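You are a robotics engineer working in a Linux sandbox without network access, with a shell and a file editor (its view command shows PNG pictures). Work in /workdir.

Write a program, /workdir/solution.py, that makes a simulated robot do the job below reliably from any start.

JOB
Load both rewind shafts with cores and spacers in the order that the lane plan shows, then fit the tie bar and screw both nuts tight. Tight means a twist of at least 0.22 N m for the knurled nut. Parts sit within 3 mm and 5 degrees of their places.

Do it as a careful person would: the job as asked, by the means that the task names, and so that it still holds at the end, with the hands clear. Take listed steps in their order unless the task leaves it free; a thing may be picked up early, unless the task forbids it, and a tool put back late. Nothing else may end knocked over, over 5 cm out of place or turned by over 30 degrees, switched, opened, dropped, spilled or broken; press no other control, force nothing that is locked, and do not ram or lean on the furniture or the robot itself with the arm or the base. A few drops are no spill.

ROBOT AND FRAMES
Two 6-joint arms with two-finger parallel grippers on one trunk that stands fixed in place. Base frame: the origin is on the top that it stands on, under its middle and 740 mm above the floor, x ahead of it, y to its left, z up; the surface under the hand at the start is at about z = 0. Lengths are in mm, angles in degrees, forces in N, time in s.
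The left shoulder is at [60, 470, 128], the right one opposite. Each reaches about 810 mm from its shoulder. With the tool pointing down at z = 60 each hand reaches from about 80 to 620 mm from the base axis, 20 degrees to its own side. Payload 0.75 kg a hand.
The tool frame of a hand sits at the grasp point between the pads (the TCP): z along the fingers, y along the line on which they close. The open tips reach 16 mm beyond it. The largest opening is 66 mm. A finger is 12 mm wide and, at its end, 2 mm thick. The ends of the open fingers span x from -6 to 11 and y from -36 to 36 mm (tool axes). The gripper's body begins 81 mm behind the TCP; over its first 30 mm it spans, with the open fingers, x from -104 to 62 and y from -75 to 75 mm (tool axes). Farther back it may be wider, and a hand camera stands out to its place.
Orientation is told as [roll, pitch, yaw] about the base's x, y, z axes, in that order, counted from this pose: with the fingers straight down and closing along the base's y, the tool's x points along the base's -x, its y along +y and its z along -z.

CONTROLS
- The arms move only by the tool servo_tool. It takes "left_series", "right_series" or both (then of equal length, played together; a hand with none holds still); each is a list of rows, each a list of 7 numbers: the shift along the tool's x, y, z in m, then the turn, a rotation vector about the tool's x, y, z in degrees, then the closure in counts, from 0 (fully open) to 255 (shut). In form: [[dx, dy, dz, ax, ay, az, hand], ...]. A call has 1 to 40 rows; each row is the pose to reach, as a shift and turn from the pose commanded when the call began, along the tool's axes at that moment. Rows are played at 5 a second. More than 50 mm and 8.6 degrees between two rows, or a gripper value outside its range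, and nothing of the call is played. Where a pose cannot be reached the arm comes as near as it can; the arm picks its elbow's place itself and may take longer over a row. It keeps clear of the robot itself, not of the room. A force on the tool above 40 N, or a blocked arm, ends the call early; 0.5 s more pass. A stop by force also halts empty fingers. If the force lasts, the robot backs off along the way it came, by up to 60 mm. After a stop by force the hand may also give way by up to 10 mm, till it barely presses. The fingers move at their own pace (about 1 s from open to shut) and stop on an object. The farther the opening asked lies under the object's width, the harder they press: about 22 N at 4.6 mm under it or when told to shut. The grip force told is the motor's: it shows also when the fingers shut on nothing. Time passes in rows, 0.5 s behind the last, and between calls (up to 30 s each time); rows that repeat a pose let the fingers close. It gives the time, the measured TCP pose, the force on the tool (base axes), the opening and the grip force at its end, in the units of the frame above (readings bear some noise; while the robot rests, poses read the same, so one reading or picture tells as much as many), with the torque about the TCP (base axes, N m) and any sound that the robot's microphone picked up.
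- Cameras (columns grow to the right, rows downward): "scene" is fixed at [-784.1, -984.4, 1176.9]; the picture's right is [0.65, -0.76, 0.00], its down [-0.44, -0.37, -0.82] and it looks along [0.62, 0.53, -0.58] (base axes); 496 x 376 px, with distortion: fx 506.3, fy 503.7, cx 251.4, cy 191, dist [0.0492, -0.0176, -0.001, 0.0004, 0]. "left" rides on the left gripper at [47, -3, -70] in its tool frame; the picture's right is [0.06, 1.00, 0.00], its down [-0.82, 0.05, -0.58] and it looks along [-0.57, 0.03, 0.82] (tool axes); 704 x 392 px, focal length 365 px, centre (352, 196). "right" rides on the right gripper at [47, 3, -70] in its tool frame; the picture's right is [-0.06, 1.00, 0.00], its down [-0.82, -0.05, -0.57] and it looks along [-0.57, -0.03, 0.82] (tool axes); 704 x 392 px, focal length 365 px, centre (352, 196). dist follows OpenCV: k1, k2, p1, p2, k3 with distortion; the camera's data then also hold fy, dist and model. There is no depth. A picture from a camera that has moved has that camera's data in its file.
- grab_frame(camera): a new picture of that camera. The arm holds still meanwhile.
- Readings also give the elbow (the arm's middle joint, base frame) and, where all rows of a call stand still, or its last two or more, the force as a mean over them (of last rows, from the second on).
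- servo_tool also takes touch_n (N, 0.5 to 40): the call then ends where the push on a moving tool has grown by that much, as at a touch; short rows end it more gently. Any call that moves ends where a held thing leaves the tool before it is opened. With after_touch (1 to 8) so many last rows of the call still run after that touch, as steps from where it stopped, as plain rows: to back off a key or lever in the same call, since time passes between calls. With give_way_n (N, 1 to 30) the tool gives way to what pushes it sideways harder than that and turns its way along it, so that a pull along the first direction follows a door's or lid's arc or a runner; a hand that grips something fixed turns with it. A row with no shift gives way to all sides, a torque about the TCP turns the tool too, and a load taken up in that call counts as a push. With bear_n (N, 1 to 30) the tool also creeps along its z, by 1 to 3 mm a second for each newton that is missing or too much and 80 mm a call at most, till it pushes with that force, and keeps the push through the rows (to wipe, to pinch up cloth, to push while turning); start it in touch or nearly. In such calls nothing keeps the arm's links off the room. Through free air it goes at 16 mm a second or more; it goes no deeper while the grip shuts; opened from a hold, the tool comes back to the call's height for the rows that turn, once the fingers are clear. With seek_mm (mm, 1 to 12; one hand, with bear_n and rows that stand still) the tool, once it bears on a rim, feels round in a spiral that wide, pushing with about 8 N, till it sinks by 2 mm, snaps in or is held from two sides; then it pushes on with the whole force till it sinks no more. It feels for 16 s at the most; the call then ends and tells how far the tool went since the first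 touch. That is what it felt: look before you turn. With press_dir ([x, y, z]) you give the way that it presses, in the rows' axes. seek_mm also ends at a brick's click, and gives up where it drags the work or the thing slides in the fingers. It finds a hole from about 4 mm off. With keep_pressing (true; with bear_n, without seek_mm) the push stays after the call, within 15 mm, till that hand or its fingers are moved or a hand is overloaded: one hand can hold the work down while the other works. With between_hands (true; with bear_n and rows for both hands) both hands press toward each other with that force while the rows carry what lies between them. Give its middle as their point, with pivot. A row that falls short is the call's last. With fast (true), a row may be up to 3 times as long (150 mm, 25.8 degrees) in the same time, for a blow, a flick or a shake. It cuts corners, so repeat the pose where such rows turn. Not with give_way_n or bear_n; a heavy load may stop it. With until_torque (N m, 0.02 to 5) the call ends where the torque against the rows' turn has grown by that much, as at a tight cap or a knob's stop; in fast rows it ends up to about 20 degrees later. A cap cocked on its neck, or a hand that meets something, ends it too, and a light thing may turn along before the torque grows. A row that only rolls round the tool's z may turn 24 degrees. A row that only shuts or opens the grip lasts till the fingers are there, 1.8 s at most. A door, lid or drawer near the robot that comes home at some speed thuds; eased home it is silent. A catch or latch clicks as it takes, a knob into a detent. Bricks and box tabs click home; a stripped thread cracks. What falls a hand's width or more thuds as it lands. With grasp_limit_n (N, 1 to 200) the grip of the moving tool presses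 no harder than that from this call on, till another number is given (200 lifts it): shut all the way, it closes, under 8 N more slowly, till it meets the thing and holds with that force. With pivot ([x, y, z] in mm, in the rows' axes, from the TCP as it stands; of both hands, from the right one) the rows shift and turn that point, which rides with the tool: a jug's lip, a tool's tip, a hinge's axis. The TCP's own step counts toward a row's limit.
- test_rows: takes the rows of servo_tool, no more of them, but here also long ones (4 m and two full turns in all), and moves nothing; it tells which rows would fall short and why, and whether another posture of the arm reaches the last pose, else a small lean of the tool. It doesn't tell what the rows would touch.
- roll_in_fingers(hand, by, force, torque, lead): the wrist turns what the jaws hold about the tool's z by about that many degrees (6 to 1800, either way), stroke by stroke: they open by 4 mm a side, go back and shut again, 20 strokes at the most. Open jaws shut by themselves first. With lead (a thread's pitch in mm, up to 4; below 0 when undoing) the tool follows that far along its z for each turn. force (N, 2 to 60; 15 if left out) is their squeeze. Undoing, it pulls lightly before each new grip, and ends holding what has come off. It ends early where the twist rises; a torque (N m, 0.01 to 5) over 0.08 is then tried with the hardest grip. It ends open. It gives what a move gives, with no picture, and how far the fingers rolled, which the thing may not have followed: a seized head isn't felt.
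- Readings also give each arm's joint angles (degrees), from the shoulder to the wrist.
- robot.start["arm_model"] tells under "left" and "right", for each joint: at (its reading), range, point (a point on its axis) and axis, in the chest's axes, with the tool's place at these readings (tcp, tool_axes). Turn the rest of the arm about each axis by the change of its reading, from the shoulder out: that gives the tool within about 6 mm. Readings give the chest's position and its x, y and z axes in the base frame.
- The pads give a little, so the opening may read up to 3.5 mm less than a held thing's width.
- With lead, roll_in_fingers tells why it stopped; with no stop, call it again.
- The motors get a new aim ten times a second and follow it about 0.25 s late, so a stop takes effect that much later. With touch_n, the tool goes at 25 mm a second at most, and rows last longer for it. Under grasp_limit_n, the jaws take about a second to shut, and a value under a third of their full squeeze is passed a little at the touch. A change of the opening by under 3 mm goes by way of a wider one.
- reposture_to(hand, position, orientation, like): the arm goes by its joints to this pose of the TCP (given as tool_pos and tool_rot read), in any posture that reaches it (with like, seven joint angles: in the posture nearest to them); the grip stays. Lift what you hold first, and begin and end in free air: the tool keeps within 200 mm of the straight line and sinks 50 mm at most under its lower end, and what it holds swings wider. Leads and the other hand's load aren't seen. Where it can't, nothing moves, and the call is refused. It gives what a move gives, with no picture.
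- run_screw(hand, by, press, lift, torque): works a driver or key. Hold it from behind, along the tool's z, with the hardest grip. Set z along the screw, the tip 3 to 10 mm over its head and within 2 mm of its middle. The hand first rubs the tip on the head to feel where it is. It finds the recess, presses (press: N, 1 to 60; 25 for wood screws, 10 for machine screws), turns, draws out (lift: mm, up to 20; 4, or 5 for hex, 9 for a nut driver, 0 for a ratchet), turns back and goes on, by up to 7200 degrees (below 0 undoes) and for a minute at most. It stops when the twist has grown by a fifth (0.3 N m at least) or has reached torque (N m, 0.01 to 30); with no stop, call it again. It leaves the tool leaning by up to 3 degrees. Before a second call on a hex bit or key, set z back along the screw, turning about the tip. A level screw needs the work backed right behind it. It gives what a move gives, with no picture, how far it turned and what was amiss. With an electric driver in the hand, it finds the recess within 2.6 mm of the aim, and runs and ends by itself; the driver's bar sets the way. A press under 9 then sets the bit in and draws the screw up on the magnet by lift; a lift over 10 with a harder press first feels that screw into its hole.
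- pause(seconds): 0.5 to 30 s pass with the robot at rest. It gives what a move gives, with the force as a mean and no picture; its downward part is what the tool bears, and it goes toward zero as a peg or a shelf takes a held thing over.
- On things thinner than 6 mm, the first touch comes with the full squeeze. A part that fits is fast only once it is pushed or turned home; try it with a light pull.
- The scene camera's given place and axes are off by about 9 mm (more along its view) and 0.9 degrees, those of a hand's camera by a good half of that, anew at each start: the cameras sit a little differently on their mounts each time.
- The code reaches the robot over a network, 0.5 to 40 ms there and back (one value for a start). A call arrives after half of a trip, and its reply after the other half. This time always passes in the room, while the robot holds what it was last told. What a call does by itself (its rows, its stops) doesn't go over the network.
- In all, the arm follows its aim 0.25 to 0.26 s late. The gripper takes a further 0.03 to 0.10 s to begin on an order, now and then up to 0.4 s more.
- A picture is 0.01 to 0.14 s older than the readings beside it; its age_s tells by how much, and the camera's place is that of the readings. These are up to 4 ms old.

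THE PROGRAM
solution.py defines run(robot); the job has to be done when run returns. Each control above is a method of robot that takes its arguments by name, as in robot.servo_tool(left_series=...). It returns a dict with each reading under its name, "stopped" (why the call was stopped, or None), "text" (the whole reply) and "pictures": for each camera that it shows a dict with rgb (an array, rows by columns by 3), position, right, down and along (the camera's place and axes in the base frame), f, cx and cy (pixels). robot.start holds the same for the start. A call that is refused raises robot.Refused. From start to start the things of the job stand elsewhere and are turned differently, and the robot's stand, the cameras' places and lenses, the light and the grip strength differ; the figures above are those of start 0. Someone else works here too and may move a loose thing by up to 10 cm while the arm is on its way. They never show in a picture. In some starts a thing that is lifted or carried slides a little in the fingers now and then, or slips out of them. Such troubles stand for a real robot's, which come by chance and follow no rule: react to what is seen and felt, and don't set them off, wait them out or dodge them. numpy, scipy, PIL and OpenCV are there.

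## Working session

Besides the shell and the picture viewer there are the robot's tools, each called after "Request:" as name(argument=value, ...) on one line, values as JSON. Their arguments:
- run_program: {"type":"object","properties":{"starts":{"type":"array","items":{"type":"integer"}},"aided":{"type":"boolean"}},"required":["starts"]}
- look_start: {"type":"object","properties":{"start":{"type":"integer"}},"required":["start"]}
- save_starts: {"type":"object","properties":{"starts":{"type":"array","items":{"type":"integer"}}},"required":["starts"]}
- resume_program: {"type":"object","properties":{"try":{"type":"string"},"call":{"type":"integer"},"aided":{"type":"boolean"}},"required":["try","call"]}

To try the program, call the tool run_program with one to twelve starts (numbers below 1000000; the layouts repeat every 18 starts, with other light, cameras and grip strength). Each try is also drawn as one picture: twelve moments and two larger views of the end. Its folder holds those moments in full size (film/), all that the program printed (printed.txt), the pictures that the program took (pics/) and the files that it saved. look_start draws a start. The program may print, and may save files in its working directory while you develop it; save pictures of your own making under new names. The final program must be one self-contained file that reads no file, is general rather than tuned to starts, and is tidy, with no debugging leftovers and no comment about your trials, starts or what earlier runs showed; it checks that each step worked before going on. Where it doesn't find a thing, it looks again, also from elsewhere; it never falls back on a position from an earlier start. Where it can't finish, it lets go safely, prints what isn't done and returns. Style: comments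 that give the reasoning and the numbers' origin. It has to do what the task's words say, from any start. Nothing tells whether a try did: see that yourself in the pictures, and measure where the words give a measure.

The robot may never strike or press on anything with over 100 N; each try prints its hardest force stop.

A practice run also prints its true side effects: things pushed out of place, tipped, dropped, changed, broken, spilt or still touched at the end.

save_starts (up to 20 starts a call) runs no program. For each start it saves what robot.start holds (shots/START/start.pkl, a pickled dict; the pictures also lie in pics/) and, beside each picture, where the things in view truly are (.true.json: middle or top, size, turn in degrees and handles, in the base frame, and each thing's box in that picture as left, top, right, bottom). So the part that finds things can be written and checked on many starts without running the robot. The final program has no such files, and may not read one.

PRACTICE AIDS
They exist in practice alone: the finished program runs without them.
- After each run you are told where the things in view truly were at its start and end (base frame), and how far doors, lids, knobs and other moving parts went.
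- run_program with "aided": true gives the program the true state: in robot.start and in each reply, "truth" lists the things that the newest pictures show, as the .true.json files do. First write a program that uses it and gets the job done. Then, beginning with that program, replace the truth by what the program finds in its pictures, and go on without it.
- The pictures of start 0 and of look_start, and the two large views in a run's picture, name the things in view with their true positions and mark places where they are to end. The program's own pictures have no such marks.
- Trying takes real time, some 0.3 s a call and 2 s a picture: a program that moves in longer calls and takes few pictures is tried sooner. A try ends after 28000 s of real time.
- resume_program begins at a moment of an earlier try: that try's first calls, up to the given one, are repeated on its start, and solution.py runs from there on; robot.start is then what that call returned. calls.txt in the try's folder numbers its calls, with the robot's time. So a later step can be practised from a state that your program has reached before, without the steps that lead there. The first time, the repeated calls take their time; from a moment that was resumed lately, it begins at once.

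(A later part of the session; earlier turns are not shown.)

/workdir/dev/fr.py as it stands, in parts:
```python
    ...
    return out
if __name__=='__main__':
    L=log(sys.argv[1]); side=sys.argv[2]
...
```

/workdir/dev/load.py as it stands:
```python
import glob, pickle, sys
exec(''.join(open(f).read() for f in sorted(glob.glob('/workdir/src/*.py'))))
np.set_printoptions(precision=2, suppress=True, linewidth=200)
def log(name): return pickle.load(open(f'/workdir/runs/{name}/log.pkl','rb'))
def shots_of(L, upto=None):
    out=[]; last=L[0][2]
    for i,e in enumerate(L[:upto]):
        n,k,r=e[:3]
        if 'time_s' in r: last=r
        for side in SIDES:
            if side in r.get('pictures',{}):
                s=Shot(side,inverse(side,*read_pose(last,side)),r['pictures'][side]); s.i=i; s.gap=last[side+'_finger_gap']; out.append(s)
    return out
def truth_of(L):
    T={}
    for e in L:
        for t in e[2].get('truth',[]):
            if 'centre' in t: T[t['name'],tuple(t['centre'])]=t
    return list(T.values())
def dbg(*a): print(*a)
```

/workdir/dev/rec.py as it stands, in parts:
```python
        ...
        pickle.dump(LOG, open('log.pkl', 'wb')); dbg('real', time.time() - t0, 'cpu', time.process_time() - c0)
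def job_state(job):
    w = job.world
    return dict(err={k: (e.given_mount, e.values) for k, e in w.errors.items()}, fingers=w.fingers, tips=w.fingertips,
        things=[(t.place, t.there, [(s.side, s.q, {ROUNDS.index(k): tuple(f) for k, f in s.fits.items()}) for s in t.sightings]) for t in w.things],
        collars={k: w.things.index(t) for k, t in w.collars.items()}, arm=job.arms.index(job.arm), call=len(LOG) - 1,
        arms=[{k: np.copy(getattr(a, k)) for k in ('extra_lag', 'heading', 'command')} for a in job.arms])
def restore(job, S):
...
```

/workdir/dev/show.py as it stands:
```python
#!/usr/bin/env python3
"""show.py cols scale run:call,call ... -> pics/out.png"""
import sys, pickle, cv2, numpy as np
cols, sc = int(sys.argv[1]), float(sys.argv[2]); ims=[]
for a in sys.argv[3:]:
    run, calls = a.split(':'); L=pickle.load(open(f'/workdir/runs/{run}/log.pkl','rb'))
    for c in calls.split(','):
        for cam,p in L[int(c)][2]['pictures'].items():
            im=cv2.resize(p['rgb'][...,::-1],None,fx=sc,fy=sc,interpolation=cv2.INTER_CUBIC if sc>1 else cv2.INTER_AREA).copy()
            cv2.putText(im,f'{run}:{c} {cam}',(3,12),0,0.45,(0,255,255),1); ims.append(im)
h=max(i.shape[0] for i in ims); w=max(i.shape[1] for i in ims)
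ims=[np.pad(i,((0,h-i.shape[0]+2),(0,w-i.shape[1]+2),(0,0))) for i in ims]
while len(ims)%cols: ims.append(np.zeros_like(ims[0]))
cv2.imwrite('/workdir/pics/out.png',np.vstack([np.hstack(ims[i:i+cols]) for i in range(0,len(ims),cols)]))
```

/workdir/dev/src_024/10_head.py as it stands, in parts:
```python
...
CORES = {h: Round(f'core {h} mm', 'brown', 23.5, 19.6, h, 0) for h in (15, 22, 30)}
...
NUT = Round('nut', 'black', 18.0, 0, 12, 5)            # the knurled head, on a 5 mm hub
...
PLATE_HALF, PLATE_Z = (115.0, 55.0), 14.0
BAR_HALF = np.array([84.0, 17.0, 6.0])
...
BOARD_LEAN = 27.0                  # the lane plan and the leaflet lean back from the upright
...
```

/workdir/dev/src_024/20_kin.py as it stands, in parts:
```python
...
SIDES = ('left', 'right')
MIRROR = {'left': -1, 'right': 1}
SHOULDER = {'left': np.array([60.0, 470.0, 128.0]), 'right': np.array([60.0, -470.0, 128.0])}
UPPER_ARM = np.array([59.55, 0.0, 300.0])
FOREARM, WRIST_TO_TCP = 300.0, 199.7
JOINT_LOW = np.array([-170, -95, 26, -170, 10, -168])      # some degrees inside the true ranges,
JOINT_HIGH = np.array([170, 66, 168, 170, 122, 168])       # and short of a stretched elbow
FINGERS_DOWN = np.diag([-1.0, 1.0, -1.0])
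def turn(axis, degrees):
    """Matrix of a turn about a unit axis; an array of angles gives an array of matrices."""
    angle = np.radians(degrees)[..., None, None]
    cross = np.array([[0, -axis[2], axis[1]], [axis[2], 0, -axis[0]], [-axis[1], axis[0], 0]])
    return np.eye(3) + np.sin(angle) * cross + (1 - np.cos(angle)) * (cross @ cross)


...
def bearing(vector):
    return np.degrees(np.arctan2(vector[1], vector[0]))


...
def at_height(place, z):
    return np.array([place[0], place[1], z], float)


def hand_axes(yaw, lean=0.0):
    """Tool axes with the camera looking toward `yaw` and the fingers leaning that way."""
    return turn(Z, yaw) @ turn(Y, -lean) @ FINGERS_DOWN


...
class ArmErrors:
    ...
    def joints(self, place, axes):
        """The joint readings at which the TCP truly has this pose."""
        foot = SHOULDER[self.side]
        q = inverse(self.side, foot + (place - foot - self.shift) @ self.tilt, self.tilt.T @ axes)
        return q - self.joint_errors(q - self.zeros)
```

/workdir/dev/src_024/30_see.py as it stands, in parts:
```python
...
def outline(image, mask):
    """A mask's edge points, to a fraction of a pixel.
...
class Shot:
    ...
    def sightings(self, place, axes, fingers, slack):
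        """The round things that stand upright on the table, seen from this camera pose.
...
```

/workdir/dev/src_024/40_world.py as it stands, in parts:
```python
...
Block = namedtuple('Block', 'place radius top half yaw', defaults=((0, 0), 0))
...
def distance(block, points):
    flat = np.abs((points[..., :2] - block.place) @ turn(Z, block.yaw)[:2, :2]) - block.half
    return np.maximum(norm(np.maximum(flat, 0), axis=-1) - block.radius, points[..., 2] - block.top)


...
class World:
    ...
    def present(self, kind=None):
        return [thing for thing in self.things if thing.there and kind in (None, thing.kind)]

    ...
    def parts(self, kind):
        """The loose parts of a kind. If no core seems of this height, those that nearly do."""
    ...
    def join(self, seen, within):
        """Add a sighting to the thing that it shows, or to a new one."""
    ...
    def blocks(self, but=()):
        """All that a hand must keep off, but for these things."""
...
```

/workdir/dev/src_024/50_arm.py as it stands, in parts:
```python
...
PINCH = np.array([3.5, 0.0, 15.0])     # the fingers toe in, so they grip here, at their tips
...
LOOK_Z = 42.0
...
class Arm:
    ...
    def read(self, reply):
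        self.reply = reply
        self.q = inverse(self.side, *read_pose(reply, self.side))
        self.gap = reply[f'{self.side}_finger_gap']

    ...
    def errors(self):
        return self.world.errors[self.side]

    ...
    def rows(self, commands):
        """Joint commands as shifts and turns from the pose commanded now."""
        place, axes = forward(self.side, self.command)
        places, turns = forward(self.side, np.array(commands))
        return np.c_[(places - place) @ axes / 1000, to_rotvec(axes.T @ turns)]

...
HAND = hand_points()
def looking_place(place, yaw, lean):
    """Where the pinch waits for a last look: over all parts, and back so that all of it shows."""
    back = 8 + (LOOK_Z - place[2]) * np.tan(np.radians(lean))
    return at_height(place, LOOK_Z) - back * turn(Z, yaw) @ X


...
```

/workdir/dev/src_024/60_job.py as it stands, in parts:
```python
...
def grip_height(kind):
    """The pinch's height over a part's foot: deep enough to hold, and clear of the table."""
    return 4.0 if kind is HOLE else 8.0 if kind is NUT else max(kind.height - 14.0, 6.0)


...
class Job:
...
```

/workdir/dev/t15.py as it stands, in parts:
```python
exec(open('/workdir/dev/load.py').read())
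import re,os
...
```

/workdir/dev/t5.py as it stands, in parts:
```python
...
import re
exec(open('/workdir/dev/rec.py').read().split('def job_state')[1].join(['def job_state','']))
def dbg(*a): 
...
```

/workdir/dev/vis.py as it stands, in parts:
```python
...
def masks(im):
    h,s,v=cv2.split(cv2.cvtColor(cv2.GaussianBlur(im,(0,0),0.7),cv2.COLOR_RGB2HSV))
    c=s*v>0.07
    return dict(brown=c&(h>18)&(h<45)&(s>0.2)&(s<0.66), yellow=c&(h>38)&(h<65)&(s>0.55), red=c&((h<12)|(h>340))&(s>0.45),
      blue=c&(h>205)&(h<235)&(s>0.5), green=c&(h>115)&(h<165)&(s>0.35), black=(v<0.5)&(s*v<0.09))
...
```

Request:
run_program(starts=[29,34,39], aided=true)

```text
start 29: the program ran to its end; ended at 954 s after 545 calls; force stops 0; side effects: none; picture: runs/025_start29/film.png
truly, at the start (base frame, mm): narrow core middle [233.0, 125.0, 8.0], turned -104.0 degrees; narrow spacer middle [502.0, -164.0, 8.0], turned -52.0 degrees; medium spacer middle [362.0, -187.0, 11.0], turned 8.0 degrees; medium core middle [512.0, 147.0, 11.0], turned -56.0 degrees; narrow core middle [515.0, 288.0, 8.0], turned 44.0 degrees; narrow spacer middle [435.0, -281.0, 8.0], turned 98.0 degrees; wide spacer middle [252.0, -281.0, 15.0], turned 84.0 degrees; wide core middle [394.0, 152.0, 15.0], turned 147.0 degrees; medium core middle [332.0, -258.0, 11.0], turned 179.0 degrees; medium spacer middle [414.0, 285.0, 11.0], turned 68.0 degrees; tie bar middle [189.0, -93.0, 6.0], turned -115.0 degrees; knurled nut middle [455.0, 8.0, 9.0], turned -44.0 degrees; knurled nut middle [380.0, -385.0, 9.0], turned 33.0 degrees; lane plan middle [666.0, -268.0, 133.0], turned -89.0 degrees
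truly, at the end (base frame, mm): narrow core middle [364.0, 38.0, 27.0], turned -90.0 degrees; narrow spacer middle [364.0, -78.0, 28.0], turned -53.0 degrees; medium spacer middle [364.0, -78.0, 113.0], turned 7.0 degrees; medium core middle [364.0, 38.0, 112.0], turned -71.0 degrees; narrow core middle [364.0, 38.0, 64.0], turned 31.0 degrees; narrow spacer middle [364.0, -78.0, 64.0], turned 97.0 degrees; wide spacer middle [364.0, 38.0, 86.0], turned 98.0 degrees; wide core middle [364.0, -78.0, 87.0], turned 135.0 degrees; medium core middle [364.0, -78.0, 46.0], turned 179.0 degrees; medium spacer middle [364.0, 38.0, 46.0], turned 66.0 degrees; tie bar middle [363.0, -21.0, 129.0], turned -90.0 degrees; knurled nut middle [455.0, 8.0, 9.0], turned -44.0 degrees; knurled nut middle [364.0, 38.0, 144.0], turned 45.0 degrees
Stopped: no nut lies where a hand can take it. Not done: nut B, last check of nut A.

start 34: the program ran to its end; ended at 817 s after 456 calls; force stops 0; side effects: none; picture: runs/025_start34/film.png
truly, at the start (base frame, mm): narrow core middle [343.0, 239.0, 8.0], turned -55.0 degrees; narrow spacer middle [321.0, -242.0, 8.0], turned -87.0 degrees; medium spacer middle [387.0, -333.0, 11.0], turned 174.0 degrees; medium core middle [261.0, 153.0, 11.0], turned 2.0 degrees; narrow core middle [513.0, 147.0, 8.0], turned 30.0 degrees; narrow spacer middle [380.0, -414.0, 8.0], turned 41.0 degrees; wide spacer middle [155.0, -343.0, 15.0], turned 69.0 degrees; wide core middle [208.0, 14.0, 15.0], turned 126.0 degrees; medium core middle [488.0, -80.0, 11.0], turned 86.0 degrees; medium spacer middle [418.0, 105.0, 11.0], turned 75.0 degrees; tie bar middle [160.0, -128.0, 6.0], turned -103.0 degrees; knurled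 nut middle [522.0, 48.0, 9.0], turned -95.0 degrees; knurled nut middle [303.0, -387.0, 9.0], turned 167.0 degrees; lane plan middle [618.0, -347.0, 133.0], turned -91.0 degrees; leaflet middle [669.0, 187.0, 133.0], turned -91.0 degrees
truly, at the end (base frame, mm): narrow core middle [364.0, -12.0, 27.0], turned -77.0 degrees; narrow spacer middle [364.0, -128.0, 28.0], turned -149.0 degrees; medium spacer middle [364.0, -12.0, 46.0], turned -169.0 degrees; medium core middle [364.0, -12.0, 112.0], turned 4.0 degrees; narrow core middle [364.0, -12.0, 64.0], turned 33.0 degrees; narrow spacer middle [364.0, -128.0, 64.0], turned 71.0 degrees; wide spacer middle [364.0, -12.0, 86.0], turned -49.0 degrees; wide core middle [364.0, -128.0, 87.0], turned 96.0 degrees; medium core middle [364.0, -128.0, 46.0], turned 115.0 degrees; medium spacer middle [364.0, -128.0, 113.0], turned 45.0 degrees; tie bar middle [363.0, -70.0, 129.0], turned -90.0 degrees; knurled nut middle [522.0, 48.0, 9.0], turned -95.0 degrees; knurled nut middle [364.0, -12.0, 144.0], turned 157.0 degrees; lane plan middle [618.0, -347.0, 133.0], turned -91.0 degrees
Stopped: the nut does not go on. Not done: nut B, last check of nut A.

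start 39: the program ran to its end; ended at 722 s after 404 calls; force stops 0; side effects: none; picture: runs/025_start39/film.png
truly, at the start (base frame, mm): narrow core middle [207.0, 48.0, 8.0], turned 141.0 degrees; narrow spacer middle [357.0, -357.0, 8.0], turned -98.0 degrees; medium spacer middle [156.0, -71.0, 11.0], turned 137.0 degrees; medium core middle [85.0, 324.0, 11.0], turned -151.0 degrees; narrow core middle [391.0, 160.0, 8.0], turned 30.0 degrees; narrow spacer middle [508.0, -307.0, 8.0], turned 97.0 degrees; wide spacer middle [409.0, -205.0, 15.0], turned 37.0 degrees; wide core middle [372.0, 274.0, 15.0], turned 59.0 degrees; medium core middle [450.0, -10.0, 11.0], turned -87.0 degrees; medium spacer middle [459.0, 313.0, 11.0], turned 128.0 degrees; tie bar middle [263.0, -250.0, 6.0], turned 161.0 degrees; knurled nut middle [299.0, 286.0, 9.0], turned -128.0 degrees; knurled nut middle [464.0, 58.0, 9.0], turned -105.0 degrees; leaflet middle [632.0, 210.0, 133.0], turned -90.0 degrees
truly, at the end (base frame, mm): narrow core middle [364.0, 38.0, 27.0], turned 160.0 degrees; narrow spacer middle [364.0, -78.0, 28.0], turned -69.0 degrees; medium spacer middle [80.0, -128.0, 11.0], turned 134.0 degrees; medium core middle [364.0, -78.0, 46.0], turned 91.0 degrees; narrow core middle [364.0, 38.0, 64.0], turned 14.0 degrees; narrow spacer middle [364.0, -78.0, 65.0], turned 97.0 degrees; wide spacer middle [364.0, 38.0, 87.0], turned 59.0 degrees; wide core middle [364.0, -78.0, 87.0], turned 13.0 degrees; medium core middle [450.0, -10.0, 11.0], turned -87.0 degrees; medium spacer middle [364.0, 38.0, 46.0], turned 105.0 degrees; tie bar middle [263.0, -250.0, 6.0], turned 161.0 degrees; knurled nut middle [299.0, 286.0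, 9.0], turned -128.0 degrees; knurled nut middle [464.0, 58.0, 9.0], turned -105.0 degrees
Stopped: no core 22 mm lies where a hand can take it. Not done: core 22 mm on shaft A, spacer 22 mm on shaft B, tie bar, nut A, nut B, last check of nut A.
```

```bash
cd /workdir; for d in runs/025_*; do echo "== $d"; tac $d/out.txt | sed '/STEP/q' | tac | cut -c1-220 | head -50; done
```

```text
== runs/025_start29
[443 791s] STEP nut B
[543 950s] Traceback (most recent call last):
  File "solution.py", line 1459, in run
    steps[0][1]()
    ~~~~~~~~~~~^^
  File "solution.py", line 1355, in screw_nut
    self.install(NUT, goal, None, partial(self.start_nut, collar))
    ~~~~~~~~~~~~^^^^^^^^^^^^^^^^^^^^^^^^^^^^^^^^^^^^^^^^^^^^^^^^^^
  File "solution.py", line 1130, in install
    raise Trouble(f'no {kind.name} lies where a hand can take it')
<run_path>.Trouble: no nut lies where a hand can take it

[545 954s] real 620.33 cpu 84.55
== runs/025_start34
[404 731s] STEP nut B
[404 731s] plan nut 13.23 [519.08  52.98] left -45 24 None
[410 744s] NOT THERE [('core 15 mm', array([431.92, 179.31])), ('spacer 22 mm', array([229.96,  24.26]))]
[412 748s] plan nut 15.09 [519.58  53.02] left -45 24 None
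[416 753s] NOT THERE [('spacer 22 mm', array([229.96,  24.27])), ('nut', array([519.58,  53.02]))]
[418 757s] plan nut 15.09 [519.42  53.11] left -45 24 None
[422 762s] NOT THERE [('nut', array([519.57,  53.01])), ('nut', array([519.42,  53.11]))]
[424 766s] plan nut 15.09 [519.15  52.58] left -45 24 None
[428 771s] NOT THERE [('nut', array([519.44,  53.11])), ('nut', array([519.15,  52.58]))]
[430 775s] plan nut 15.09 [519.65  53.16] left -45 24 None
[434 781s] NOT THERE [('nut', array([519.14,  52.58])), ('nut', array([519.65,  53.16]))]
[436 784s] plan nut 15.09 [518.79  53.02] left -45 24 None
[440 790s] NOT THERE [('nut', array([519.66,  53.15])), ('nut', array([518.79,  53.02]))]
[442 793s] plan nut 15.09 [519.34  53.59] left -45 24 None
[446 799s] NOT THERE [('nut', array([518.78,  53.01])), ('nut', array([519.34,  53.59]))]
[448 803s] plan nut 15.09 [519.46  53.28] left -45 24 None
[452 808s] NOT THERE [('nut', array([519.33,  53.6 ])), ('nut', array([519.46,  53.28]))]
[454 812s] Traceback (most recent call last):
  File "solution.py", line 1459, in run
    steps[0][1]()
    ~~~~~~~~~~~^^
  File "solution.py", line 1355, in screw_nut
    self.install(NUT, goal, None, partial(self.start_nut, collar))
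    ~~~~~~~~~~~~^^^^^^^^^^^^^^^^^^^^^^^^^^^^^^^^^^^^^^^^^^^^^^^^^^
  File "solution.py", line 1141, in install
    raise Trouble(f'the {kind.name} does not go on')
<run_path>.Trouble: the nut does not go on

[456 817s] real 538.58 cpu 73.39
== runs/025_start39
[302 554s] STEP core 22 mm on shaft A
[402 718s] Traceback (most recent call last):
  File "solution.py", line 1459, in run
    steps[0][1]()
    ~~~~~~~~~~~^^
  File "solution.py", line 1250, in load_ring
    self.install(kind, goal, ALL_ROUND, partial(self.slide_on, collar, lowest))
    ~~~~~~~~~~~~^^^^^^^^^^^^^^^^^^^^^^^^^^^^^^^^^^^^^^^^^^^^^^^^^^^^^^^^^^^^^^^
  File "solution.py", line 1130, in install
    raise Trouble(f'no {kind.name} lies where a hand can take it')
<run_path>.Trouble: no core 22 mm lies where a hand can take it

[404 722s] real 466.66 cpu 78.5
```

```bash
cd /workdir; python3 dev/show.py 2 1 025_start34:410,412,416,418; cat > dev/t16.py <<'E'
exec(open('/workdir/dev/load.py').read())
src=open('/workdir/dev/rec.py').read(); exec(src[src.index('def job_state'):])
def job_at(run,n):
    L=log(run)
    class R:
        start=L[0][2]
        def test_rows(s,**k): return {'text':''}
    job=Job(R()); S=pickle.load(open(f'/workdir/runs/{run}/state{n}.pkl','rb')); restore(job,S); return job,L
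if __name__=='__main__':
  for run,n in (('025_start29',12),('025_start34',12),('025_start39',8)):
    job,L=job_at(run,n)
    print(run,[(t.kind.name,t.place.round(1).tolist(),len(t.sightings)) for t in job.world.present()])
    for s,e in job.world.errors.items(): print(s,e.values)
E
python3 dev/t16.py
```

```text
025_start29 [('collar A', [364.8, 35.9], 23), ('nut', [455.7, 5.5], 16), ('collar B', [364.7, -80.1], 17)]
left [ 0.35  0.32  0.23 -0.65  0.24  2.3   0.01 -0.04 -0.03  0.03  3.73 -1.7   0.11  0.01 -0.43  3.53 -0.3   3.66 -0.21  0.03 -0.17]
right [ 1.24  0.2   0.01 -4.17 -1.15  4.08  0.01 -0.03  0.01  0.02 -3.73  1.7   0.23 -0.41 -0.32 -2.14  0.61  3.18  0.12  0.08  0.32]
025_start34 [('collar A', [361.8, -7.9], 24), ('nut', [519.1, 53.0], 14), ('collar B', [362.4, -123.9], 16)]
left [-0.31 -0.2   0.38 -0.04  0.19  2.5   0.01 -0.02 -0.03  0.07 -2.21  2.34 -0.1  -0.14  0.02  7.73  0.79 -4.56 -0.14  0.43 -0.21]
right [-0.83  0.11  0.2   4.08  0.17  0.07  0.   -0.04  0.1   0.01  2.21 -2.34 -0.58  0.32 -0.38  2.    1.07  2.48  0.26  0.02  0.27]
025_start39 [('collar A', [367.1, 38.3], 23), ('nut', [467.2, 58.7], 26), ('nut', [301.9, 285.7], 8), ('tie bar', [212.0, -230.4], 9), ('core 22 mm', [453.6, -9.4], 16), ('collar B', [367.4, -77.6], 16), ('tie bar', [321.7, -268.3], 6), ('spacer 22 mm', [83.4, -127.8], 1), ('tie bar', [517.2, 402.6], 1)]
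left [  0.87  -0.09   0.32  -2.88  -1.06  -0.61   0.01  -0.02  -0.04  -0.03   0.84  -2.55   0.41   0.12  -0.01   6.68   1.49 -10.72   0.46   0.25   0.07]
right [ 1.07  0.14  0.05 -3.22 -1.48 -0.56  0.02 -0.04  0.    0.09 -0.84  2.55  0.04 -0.17 -0.22 -0.6   1.91 -3.77  0.63 -0.14  0.14]
```

View /workdir/pics/out.png

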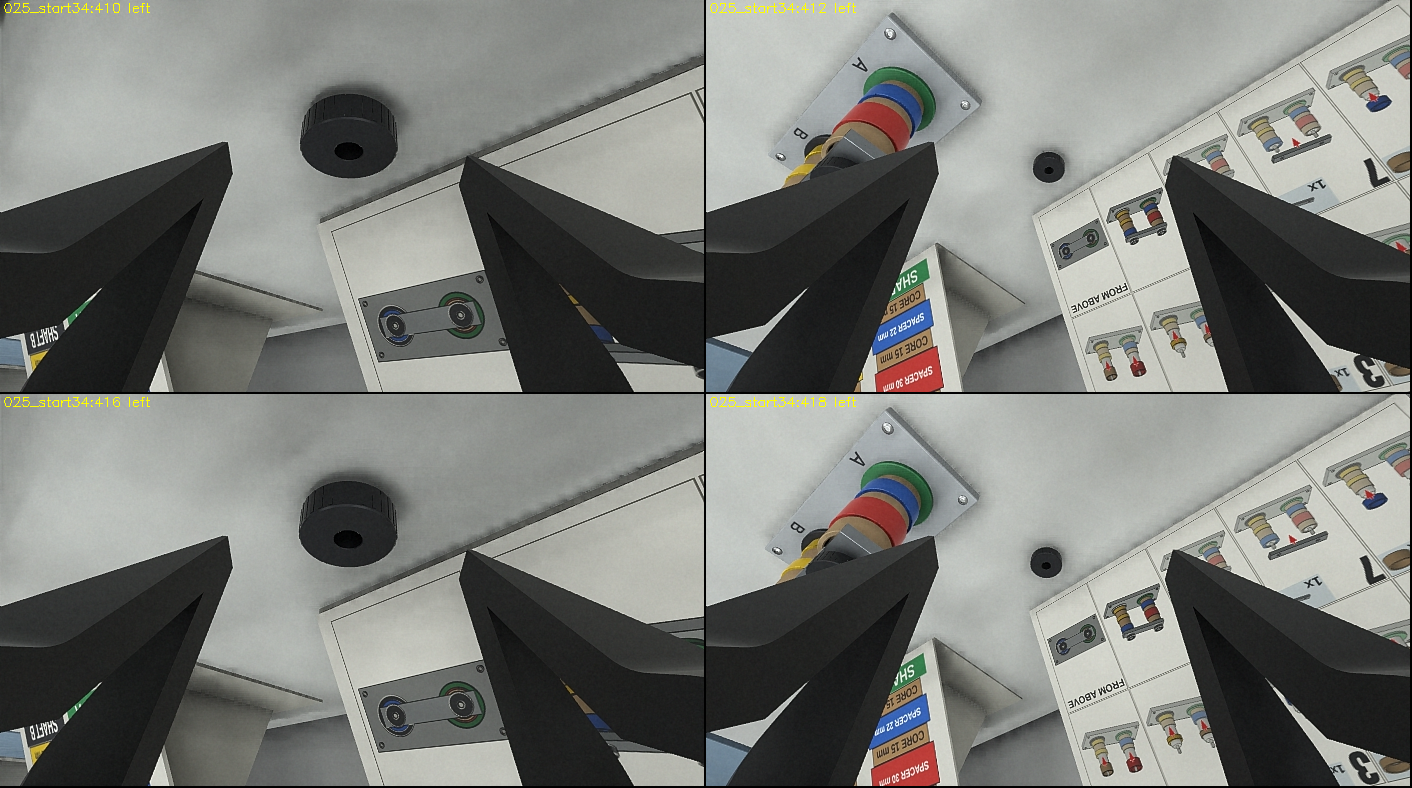

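```bash
cd /workdir; cat > dev/t17.py <<'E'
__name__='x'; exec(open('/workdir/dev/t16.py').read())
job,L=job_at('025_start34',12)
shots={s.i:s for s in shots_of(L) if s.i in (410,416)}
ims=[]
for s in shots.values():
    e=outline(s.image,s.masks['black']&~job.world.fingers['left'])
    im=(s.image*170).clip(0,255).astype(np.uint8)[60:200,270:430]; m=s.masks['black'][60:200,270:430]
    im=cv2.resize(im,None,fx=4,fy=4,interpolation=cv2.INTER_NEAREST); im2=im.copy(); im2[cv2.resize(m.astype(np.uint8),None,fx=4,fy=4,interpolation=0)>0,1]+=60
    for p in e.points: cv2.circle(im,tuple(((p-(270,60)+.5)*4).astype(int).tolist()),1,(255,0,0),-1)
    ims.append(np.hstack([im,im2])); print(s.image[75:100:2,350].max(1), s.image[170:190:2,350].max(1), s.image[140,285:310:2].max(1))
    print([{k.name:f.centre for k,f in x.fits.items()} for x in job.world.sightings(s)])
cv2.imwrite('pics/out.png',np.vstack(ims)[...,::-1])
for run,n,kind in (('025_start29',12,NUT),('025_start39',8,CORES[22])):
    job,L=job_at(run,n); part=job.world.parts(kind)[0]; blocks=job.world.blocks(part.things); print(run,part.place)
    places=[at_height(part.place,z) for z in (grip_height(kind),LOOK_Z)]; rows=[]
    for arm in job.arms:
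      for lean in range(-40,49,4):
        for yaw in range(-180,180,5):
            axes=hand_axes(yaw,lean); P=[arm.joints(p,axes) for p in places]
            over=max(np.max(JOINT_LOW-q) for q in P),max(np.max(q-JOINT_HIGH) for q in P)
            if max(over)>8: continue
            rr=[]
            for pl in (places[0],looking_place(places[0],yaw,lean)):
                pts=pl+HAND@axes.T; bx=max(places[0][0]+48,470)
                d=[(([bx,0,0]-pts)@turn(Y,BOARD_LEAN)[:,0]).min(),*(distance(b,pts).min() for b in blocks)]
                rr+=[round(min(d),1),int(np.argmin(d))-1]
            rows.append((min(rr[0],rr[2]),arm.side,yaw,lean,round(max(over),1),rr,P[1].round()))
    for r in sorted(rows,key=lambda r:-r[0])[:8]: print('  ',r)
    print()
    for r in sorted([r for r in rows if r[4]<=0],key=lambda r:-r[0])[:8]: print('  ',r)
    print([(i,np.round(b.place).tolist(),b.radius,b.top) for i,b in enumerate(blocks)])
E
python3 dev/t17.py | sed 's/np.float64//g'
```

```text
[0.83 0.81 0.82 0.72 0.66 0.57 0.53 0.45 0.42 0.42 0.2  0.19 0.2 ] [0.25 0.24 0.24 0.22 0.65 0.78 0.77 0.8  0.78 0.81] [1.03 1.01 0.98 0.97 0.96 0.91 0.9  1.05 0.29 0.29 0.25 0.25 0.24]
[]
[0.69 0.6  0.56 0.49 0.4  0.4  0.15 0.2  0.22 0.19 0.2  0.21 0.21] [0.24 0.18 0.81 0.74 0.74 0.77 0.79 0.81 0.81 0.82] [0.99 0.99 0.99 0.97 0.95 0.93 0.94 0.2  0.24 0.27 0.25 0.23 0.25]
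[]
025_start29 [455.7    5.51]
   ((3.5), 'left', -45, 8, (-7.8), [(3.5), 0, (4.5), 7], array([50., 55., 34.,  0., 83.,  3.]))
   ((2.8), 'left', 125, -8, (4.0), [(2.8), 0, (9.1), 7], array([ 49.,  52.,  40.,   2.,  80., 172.]))
   ((2.8), 'left', 125, -4, (4.3), [(2.8), 0, (14.5), 7], array([ 49.,  60.,  24.,   1.,  91., 172.]))
   ((2.7), 'left', -125, 20, (5.9), [(2.7), 0, (9.1), -1], array([ 43.,  63.,  20.,  21.,  93., -82.]))
   ((2.5), 'right', -160, -8, (6.5), [(2.5), 9, (4.9), 9], array([  50.,   62.,   19.,    1.,   92., -153.]))
   ((2.2), 'left', -50, 8, (-7.9), [(3.5), 0, (2.2), 7], array([49., 55., 34.,  1., 83., -3.]))
   ((1.6), 'left', 120, -8, (-1.4), [(1.6), 0, (8.1), 7], array([ 49.,  52.,  39.,   3.,  80., 167.]))
   ((1.5), 'left', 60, -16, (-0.6), [(1.5), 0, (9.1), 7], array([ 44.,  60.,  27.,  16.,  89., 102.]))

   ((3.5), 'left', -45, 8, (-7.8), [(3.5), 0, (4.5), 7], array([50., 55., 34.,  0., 83.,  3.]))
   ((2.2), 'left', -50, 8, (-7.9), [(3.5), 0, (2.2), 7], array([49., 55., 34.,  1., 83., -3.]))
   ((1.6), 'left', 120, -8, (-1.4), [(1.6), 0, (8.1), 7], array([ 49.,  52.,  39.,   3.,  80., 167.]))
   ((1.5), 'left', 60, -16, (-0.6), [(1.5), 0, (9.1), 7], array([ 44.,  60.,  27.,  16.,  89., 102.]))
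   ((1.5), 'left', -55, 8, (-7.8), [(2.8), 0, (1.5), 7], array([49., 55., 34.,  2., 83., -8.]))
   ((1.5), 'left', -120, 20, (-3.4), [(1.5), 0, (10.6), -1], array([ 43.,  58.,  29.,  20.,  87., -79.]))
   ((0.6), 'left', -115, 24, (-11.0), [(0.6), 0, (7.9), -1], array([ 42.,  54.,  40.,  24.,  80., -78.]))
   ((0.6), 'right', 115, 24, (-1.5), [(0.6), 0, (7.9), -1], array([ 41.,  60.,  28.,  28.,  86., -77.]))
[(0, [365.0, -22.0], 0, 14.0), (1, [0, 0], 50, 130), (2, [-15, 0], 35, 600), (3, [60.0, 470.0], 112, 20), (4, [60.0, 470.0], 85, 170), (5, [60.0, -470.0], 112, 20), (6, [60.0, -470.0], 85, 170), (7, [365.0, 36.0], 26, 136.0), (8, [365.0, 36.0], 12, 147.5), (9, [365.0, -80.0], 26, 136.0), (10, [365.0, -80.0], 12, 147.5), (11, [365.0, 36.0], 34.0, 20), (12, [365.0, -80.0], 34.0, 20)]
025_start39 [453.6   -9.37]
   ((6.1), 'right', -175, -8, (-7.3), [(6.1), 7, (9.3), 7], array([  50.,   55.,   33.,   -2.,   87., -133.]))
   ((6.1), 'right', 0, 8, (0.6), [(9.8), 14, (6.1), 7], array([50., 59., 25., -3., 91., 51.]))
   ((5.5), 'right', -170, -4, (5.9), [(5.5), 9, (13.2), 9], array([  49.,   62.,   20.,    1.,   96., -139.]))
   ((5.2), 'right', -170, -8, (-9.2), [(5.2), 9, (6.9), 9], array([  50.,   54.,   35.,   -2.,   86., -138.]))
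   ((4.6), 'right', 5, 8, (-1.8), [(9.9), 14, (4.6), 7], array([50., 58., 28., -2., 90., 46.]))
   ((4.4), 'right', -5, 8, (3.7), [(8.9), 7, (4.4), 7], array([50., 61., 22., -3., 94., 56.]))
   ((4.0), 'right', 10, 8, (-3.7), [(9.7), 7, (4.0), 7], array([50., 57., 30., -2., 88., 41.]))
   ((1.1), 'right', -180, -8, (-5.1), [(1.1), 7, (6.9), 7], array([  51.,   57.,   31.,   -3.,   89., -128.]))

   ((6.1), 'right', -175, -8, (-7.3), [(6.1), 7, (9.3), 7], array([  50.,   55.,   33.,   -2.,   87., -133.]))
   ((5.2), 'right', -170, -8, (-9.2), [(5.2), 9, (6.9), 9], array([  50.,   54.,   35.,   -2.,   86., -138.]))
   ((4.6), 'right', 5, 8, (-1.8), [(9.9), 14, (4.6), 7], array([50., 58., 28., -2., 90., 46.]))
   ((4.0), 'right', 10, 8, (-3.7), [(9.7), 7, (4.0), 7], array([50., 57., 30., -2., 88., 41.]))
   ((1.1), 'right', -180, -8, (-5.1), [(1.1), 7, (6.9), 7], array([  51.,   57.,   31.,   -3.,   89., -128.]))
   ((0.5), 'right', 15, 8, (-5.3), [(9.9), 7, (0.5), 7], array([50., 56., 31., -1., 87., 36.]))
   ((0.3), 'right', -5, 12, (-7.3), [(6.0), 7, (0.3), 7], array([51., 56., 33., -7., 86., 58.]))
   ((0.0), 'left', 110, -8, (-1.2), [(0.0), 0, (10.7), 7], array([ 49.,  59.,  27.,   6.,  87., 160.]))
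[(0, [367.0, -20.0], 0, 14.0), (1, [0, 0], 50, 130), (2, [-15, 0], 35, 600), (3, [60.0, 470.0], 112, 20), (4, [60.0, 470.0], 85, 170), (5, [60.0, -470.0], 112, 20), (6, [60.0, -470.0], 85, 170), (7, [367.0, 38.0], 26, 136.0), (8, [367.0, 38.0], 12, 147.5), (9, [367.0, -78.0], 26, 136.0), (10, [367.0, -78.0], 12, 147.5), (11, [267.0, -249.0], 0, 12), (12, [267.0, -249.0], 0, 12), (13, [367.0, 38.0], 34.0, 20), (14, [467.0, 59.0], 18.0, 17), (15, [302.0, 286.0], 18.0, 17), (16, [212.0, -230.0], 6.0, 12), (17, [367.0, -78.0], 34.0, 20), (18, [322.0, -268.0], 6.0, 12), (19, [83.0, -128.0], 26.0, 22), (20, [517.0, 403.0], 6.0, 12)]
```

View /workdir/pics/out.png

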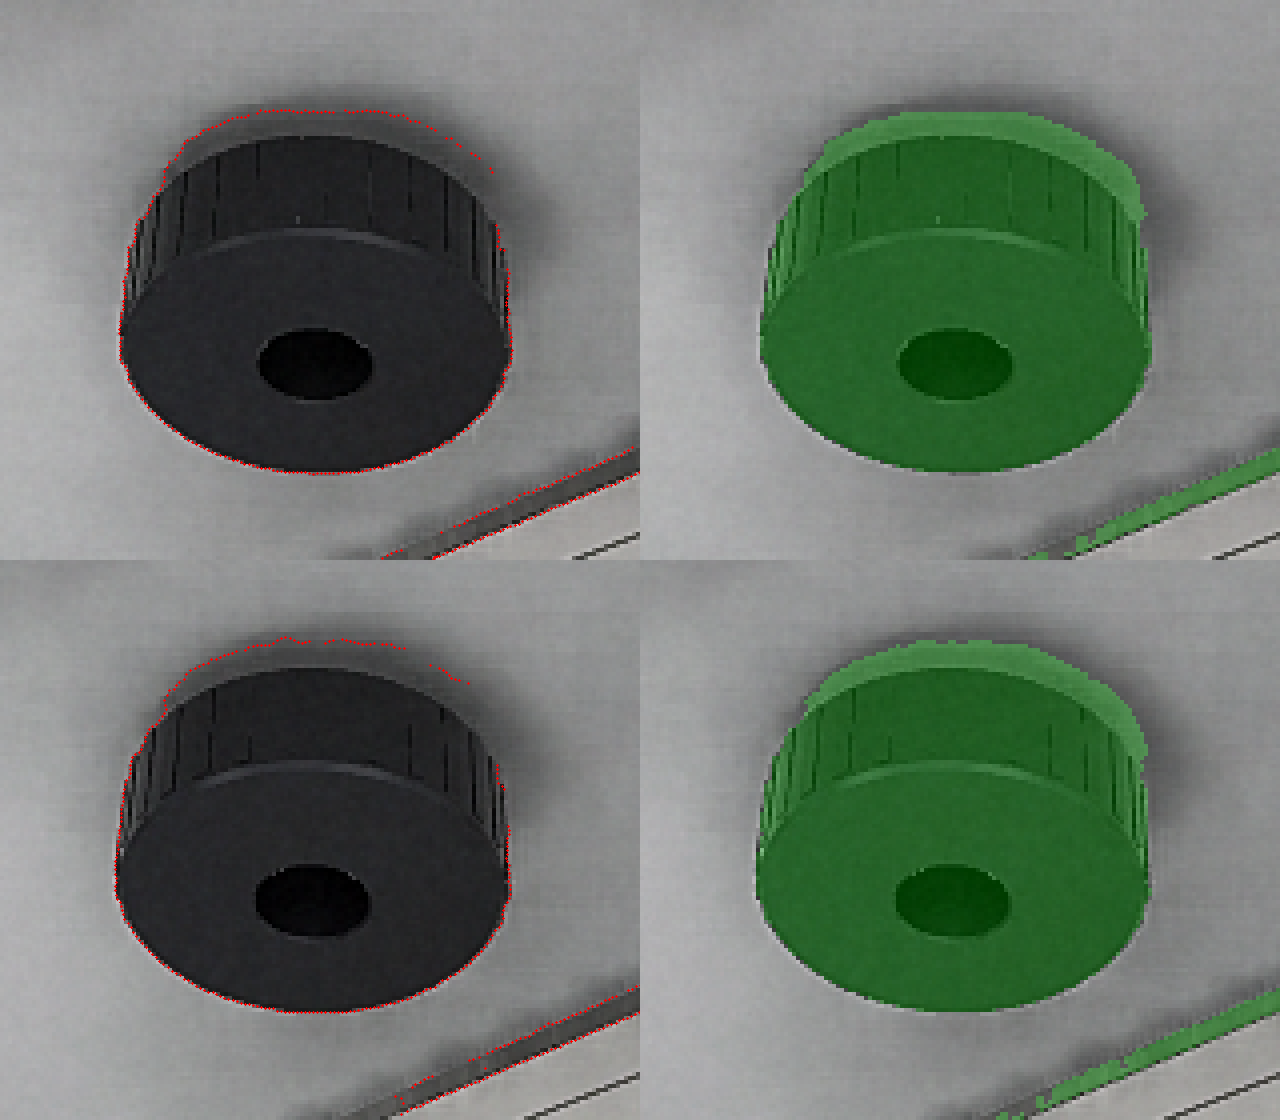

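```bash
cd /workdir; cat > dev/t18.py <<'E'
__name__='x'; exec(open('/workdir/dev/t16.py').read())
def hand(op):
    H=HAND+PINCH; n=9*12; H[-n:,1]-=np.sign(H[-n:,1])*(66-op)/2; return H-PINCH
def vinv(side,place,A):
    m=MIRROR[side]; w=place-A@PINCH-WRIST_TO_TCP*A[:,:,2]-SHOULDER[side]; span=norm(w,axis=1); up=norm(UPPER_ARM); cr=np.degrees(np.arctan2(UPPER_ARM[0],UPPER_ARM[2]))
    bend=np.degrees(np.arccos(np.clip((span**2-up**2-FOREARM**2)/(2*up*FOREARM),-1,1))); lift=np.degrees(np.arccos(np.clip((span**2+up**2-FOREARM**2)/(2*up*span),-1,1)))
    wa=bearing(w.T); sh=np.degrees(np.arctan2(norm(w[:,:2],axis=1),w[:,2]))-lift-cr; el=bend+cr
    R=(turn(Z,wa)@turn(Y,sh+el)).transpose(0,2,1)@A
    return np.c_[m*wa,sh,el,m*bearing(R[:,:,2].T),np.degrees(np.arccos(R[:,2,2])),m*bearing([-R[:,2,0],R[:,2,1]])]
def best_room(p,kind,blocks,ystep,lstep,op,back,rolls=(0,)):
    G=np.array(list(itertools.product(np.arange(-180,180,ystep),np.arange(-24,41,lstep),rolls)),float)
    A=turn(Z,G[:,0])@turn(Y,-G[:,1])@turn(X,G[:,2])@FINGERS_DOWN; ok=np.zeros(len(G),bool); z=grip_height(kind)
    for s in SIDES:
        o=np.ones(len(G),bool)
        for zz in (z,LOOK_Z): q=vinv(s,at_height(p,zz),A); o&=((q>=JOINT_LOW)&(q<=JOINT_HIGH)).all(1)
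        ok|=o
    if not ok.any(): return -99
    G,A=G[ok],A[ok]; H=hand(op); H=H[H[:,2]>-175]; P=np.einsum('nij,kj->nki',A,H).astype(np.float32)
    b=back*(8+(LOOK_Z-z)*np.tan(np.radians(G[:,1]))); lp=at_height(p,LOOK_Z)-b[:,None]*(turn(Z,G[:,0])@X)
    pts=np.concatenate([P+at_height(p,z).astype(np.float32),P+lp[:,None].astype(np.float32)],1)
    bx=max(p[0]+48,470); r=(([bx,0,0]-pts)@turn(Y,BOARD_LEAN)[:,0]).min(1)
    for bl in blocks:
        k=r>-3
        if k.any(): r[k]=np.minimum(r[k],distance(bl,pts[k]).min(1))
    return r.max()
def blocks_for(c,mode):
    c=np.array(c,float); B=[Block(c,0,14,PLATE_HALF,90)]
    for dy in (-58,58):
        p=c+(0,dy); B.append(Block(p,34,20))
        B+={'old':[Block(p,26,136),Block(p,12,147.5)],'rings':[Block(p,26,124),Block(p,8,147.5)],'bare':[Block(p,19,124),Block(p,8,147.5)],'full':[Block(p,26,124),Block(p,18,153)]}[mode]
    if mode=='full': B.append(Block(c,0,136,BAR_HALF[:2],90))
    return B
def table(c,kind,mode,xs,ys=range(-140,141,20),**k):
    print(c,kind.name,mode,k)
    for x in xs: print(x,' '.join(f'{best_room(np.array([x,y],float),kind,blocks_for(c,mode),**k):4.0f}' for y in ys),flush=True)
E
cat > dev/t19.py <<'E'
exec(open('/workdir/dev/t18.py').read())
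c=(364,-20)
if sys.argv[1]=='0':
  xs=(448,455,465,480)
  table(c,CORES[22],'old',xs,ystep=15,lstep=8,op=66,back=1)
  table(c,CORES[22],'rings',xs,ystep=5,lstep=4,op=66,back=1)
  table(c,CORES[22],'rings',xs,ystep=5,lstep=4,op=66,back=0)
  table(c,CORES[22],'bare',xs,ystep=5,lstep=4,op=66,back=0)
else:
  xs=(442,448,455,465,480)
  table(c,NUT,'full',xs,ystep=15,lstep=8,op=66,back=1)
  table(c,NUT,'full',xs,ystep=5,lstep=4,op=66,back=1)
  table(c,NUT,'full',xs,ystep=5,lstep=4,op=48,back=1)
  table(c,NUT,'rings',xs,ystep=5,lstep=4,op=48,back=1)
E
export OMP_NUM_THREADS=1 OPENBLAS_NUM_THREADS=1; time (python3 dev/t19.py 0 > /tmp/a & python3 dev/t19.py 1 > /tmp/b; wait); cat /tmp/a /tmp/b
```

```text
(364, -20) core 22 mm old {'ystep': 15, 'lstep': 8, 'op': 66, 'back': 1}
448   15   10    5    5    5    7    8    0    0    5    5   10   15   22   25
455   17   16    7    8    9    6   12    5    2    6    7   16   17   22   28
465   23   19   16   11   17   12   11    7    8    8   16   19   23   29   29
480   29   24   21   21   19   18   17   13   13   20   25   25   29   35   36
(364, -20) core 22 mm rings {'ystep': 5, 'lstep': 4, 'op': 66, 'back': 1}
448   16   12   10    6   10   12   13    2    3    5    9   12   16   22   25
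455   18   16   12    9   12   12   14    6    4    7   12   16   18   24   28
465   24   20   17   16   17   14   18    9    9   16   16   20   24   29   33
480   31   29   24   23   23   22   20   14   17   22   25   29   31   35   38
(364, -20) core 22 mm rings {'ystep': 5, 'lstep': 4, 'op': 66, 'back': 0}
448   18   12   10    6   10   12   15    5    3    5    9   12   18   23   25
455   23   16   12    9   12   13   20    7    4    8   12   16   23   25   28
465   24   21   17   16   17   21   23   14   13   16   16   21   24   32   33
480   33   29   25   25   25   27   30   18   21   25   25   29   33   35   38
(364, -20) core 22 mm bare {'ystep': 5, 'lstep': 4, 'op': 66, 'back': 0}
448   20   15   10    6   10   14   16    9    8    5   10   15   20   25   27
455   23   18   15   11   14   16   20   14    9   11   15   18   23   27   29
465   27   24   19   16   19   23   25   18   15   16   19   24   27   32   33
480   35   33   27   25   26   31   34   25   23   25   27   33   35   38   38
(364, -20) nut full {'ystep': 15, 'lstep': 8, 'op': 66, 'back': 1}
442   13    6    3    0    0    0    0    0    0    0    1    6   13   17   25
448   15    9    5    4    5    4    0    0    0    4    5    9   15   22   25
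455   17   15    7    6    9    6    2    0    2    6    6   15   17   22   28
465   24   16   16   10   10    8    7    7    6    8   16   16   24   29   29
480   29   22   21   21   20   14   14   13   13   21   25   25   29   35   36
(364, -20) nut full {'ystep': 5, 'lstep': 4, 'op': 66, 'back': 1}
442   14    9    5    0    5    0    0    0    0    0    2    9   14   18   25
448   16   12    6    4    8    4    0    0    0    4    6   12   16   22   25
455   18   15   12    8    9    7    3    1    3    7   12   15   18   24   28
465   24   19   17   14   13    9    8    8    8   14   16   19   24   29   33
480   31   28   24   21   21   15   14   14   13   21   25   28   31   35   38
(364, -20) nut full {'ystep': 5, 'lstep': 4, 'op': 48, 'back': 1}
442   14   10    6    2    6    4    0    0    0    2    4   10   14   20   25
448   17   12    8    8    8    7    4    2    4    7    8   12   17   22   25
455   19   16   13   12   12    9    7    6    8    9   12   16   19   24   28
465   24   20   18   16   15   14   12   11   11   15   17   20   24   29   33
480   31   29   25   23   22   18   17   18   18   21   25   29   31   35   38
(364, -20) nut rings {'ystep': 5, 'lstep': 4, 'op': 48, 'back': 1}
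442   14   11    7    6    7    9   12    0    4    4    6   11   14   21   25
448   17   12   11    8   10   12   13    4    4    7    9   12   17   23   26
455   19   18   14   13   14   12   14    7    8   11   12   18   19   24   28
465   24   20   18   18   19   16   18   13   12   16   17   20   24   29   33
480   31   29   25   26   25   24   22   21   20   22   29   29   31   35   38
real	1m32.429s
user	2m33.628s
sys	0m16.568s
```

```bash
cd /workdir; cat > dev/t19.py <<'E'
exec(open('/workdir/dev/t18.py').read())
c=(364,-20); ys=range(-80,61,20)
if sys.argv[1]=='0':
  xs=(448,455,465)
  table(c,CORES[22],'rings',xs,ys,ystep=5,lstep=4,op=66,back=1,rolls=(-7,0,7))
  table(c,CORES[22],'rings',xs,ys,ystep=5,lstep=4,op=58,back=1)
  table((364,30),CORES[22],'rings',xs,ys,ystep=5,lstep=4,op=58,back=1)
  table((364,-70),CORES[22],'rings',xs,ys,ystep=5,lstep=4,op=58,back=1)
  table((364,-70),CORES[22],'rings',xs,ys,ystep=5,lstep=4,op=58,back=1,rolls=(-7,0,7))
else:
  xs=(442,448,455,465)
  table(c,NUT,'full',xs,ys,ystep=5,lstep=4,op=48,back=1,rolls=(-7,0,7))
  table((364,30),NUT,'full',xs,ys,ystep=5,lstep=4,op=48,back=1)
  table((364,-70),NUT,'full',xs,ys,ystep=5,lstep=4,op=48,back=1)
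  table((314,30),NUT,'full',(392,400,410),ys,ystep=5,lstep=4,op=48,back=1)
E
export OMP_NUM_THREADS=1 OPENBLAS_NUM_THREADS=1; time (python3 dev/t19.py 0 > /tmp/a & python3 dev/t19.py 1 > /tmp/b; wait); cat /tmp/a /tmp/b
```

```text
(364, -20) core 22 mm rings {'ystep': 5, 'lstep': 4, 'op': 66, 'back': 1, 'rolls': (-7, 0, 7)}
448   10   10   12   13   12    4    7   11
455   12   12   13   14   13   10   10   14
465   16   17   16   18   19   14   17   22
(364, -20) core 22 mm rings {'ystep': 5, 'lstep': 4, 'op': 58, 'back': 1}
448    7   10   12   13    2    4    6    9
455   10   13   12   14    6    6    9   12
465   16   19   14   18   10   10   16   17
(364, 30) core 22 mm rings {'ystep': 5, 'lstep': 4, 'op': 58, 'back': 1}
448   13   10    5    4    2   12   12   11
455   18   14   11    6    4   11   13   13
465   22   18   15    9   10   18   18   18
(364, -70) core 22 mm rings {'ystep': 5, 'lstep': 4, 'op': 58, 'back': 1}
448   12   12    9    4    4   10   13   18
455   13   13   12    7    4   10   17   22
465   18   18   14    9    9   14   22   27
(364, -70) core 22 mm rings {'ystep': 5, 'lstep': 4, 'op': 58, 'back': 1, 'rolls': (-7, 0, 7)}
448   13   13   12    7    7   13   19   22
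455   14   14   13   11   10   16   21   26
465   21   21   17   15   17   21   27   30
(364, -20) nut full {'ystep': 5, 'lstep': 4, 'op': 48, 'back': 1, 'rolls': (-7, 0, 7)}
442    6    6    5    4    2    2    4    8
448    8    8    7    6    5    7    8   10
455   12   12   11   11    8   11   10   15
465   16   15   15   15   15   15   15   22
(364, 30) nut full {'ystep': 5, 'lstep': 4, 'op': 48, 'back': 1}
442   12    6    4    0    0    0    2    6
448   14   10    7    4    2    4    7    8
455   18   13    9    8    6    8    8   12
465   23   17   15   11   11   12   14   14
(364, -70) nut full {'ystep': 5, 'lstep': 4, 'op': 48, 'back': 1}
442    6    4    1    0    0    6   12   18
448    8    8    6    4    2   10   13   18
455   12   12    8    8    7   10   17   23
465   15   15   15   12   12   14   20   27
(314, 30) nut full {'ystep': 5, 'lstep': 4, 'op': 48, 'back': 1}
392   17   12   10    6    6    9   13   11
400   17   13   12   12   11   14   16   14
410   23   19   17   17   16   17   17   17
real	1m17.775s
user	2m6.546s
sys	0m20.239s
```

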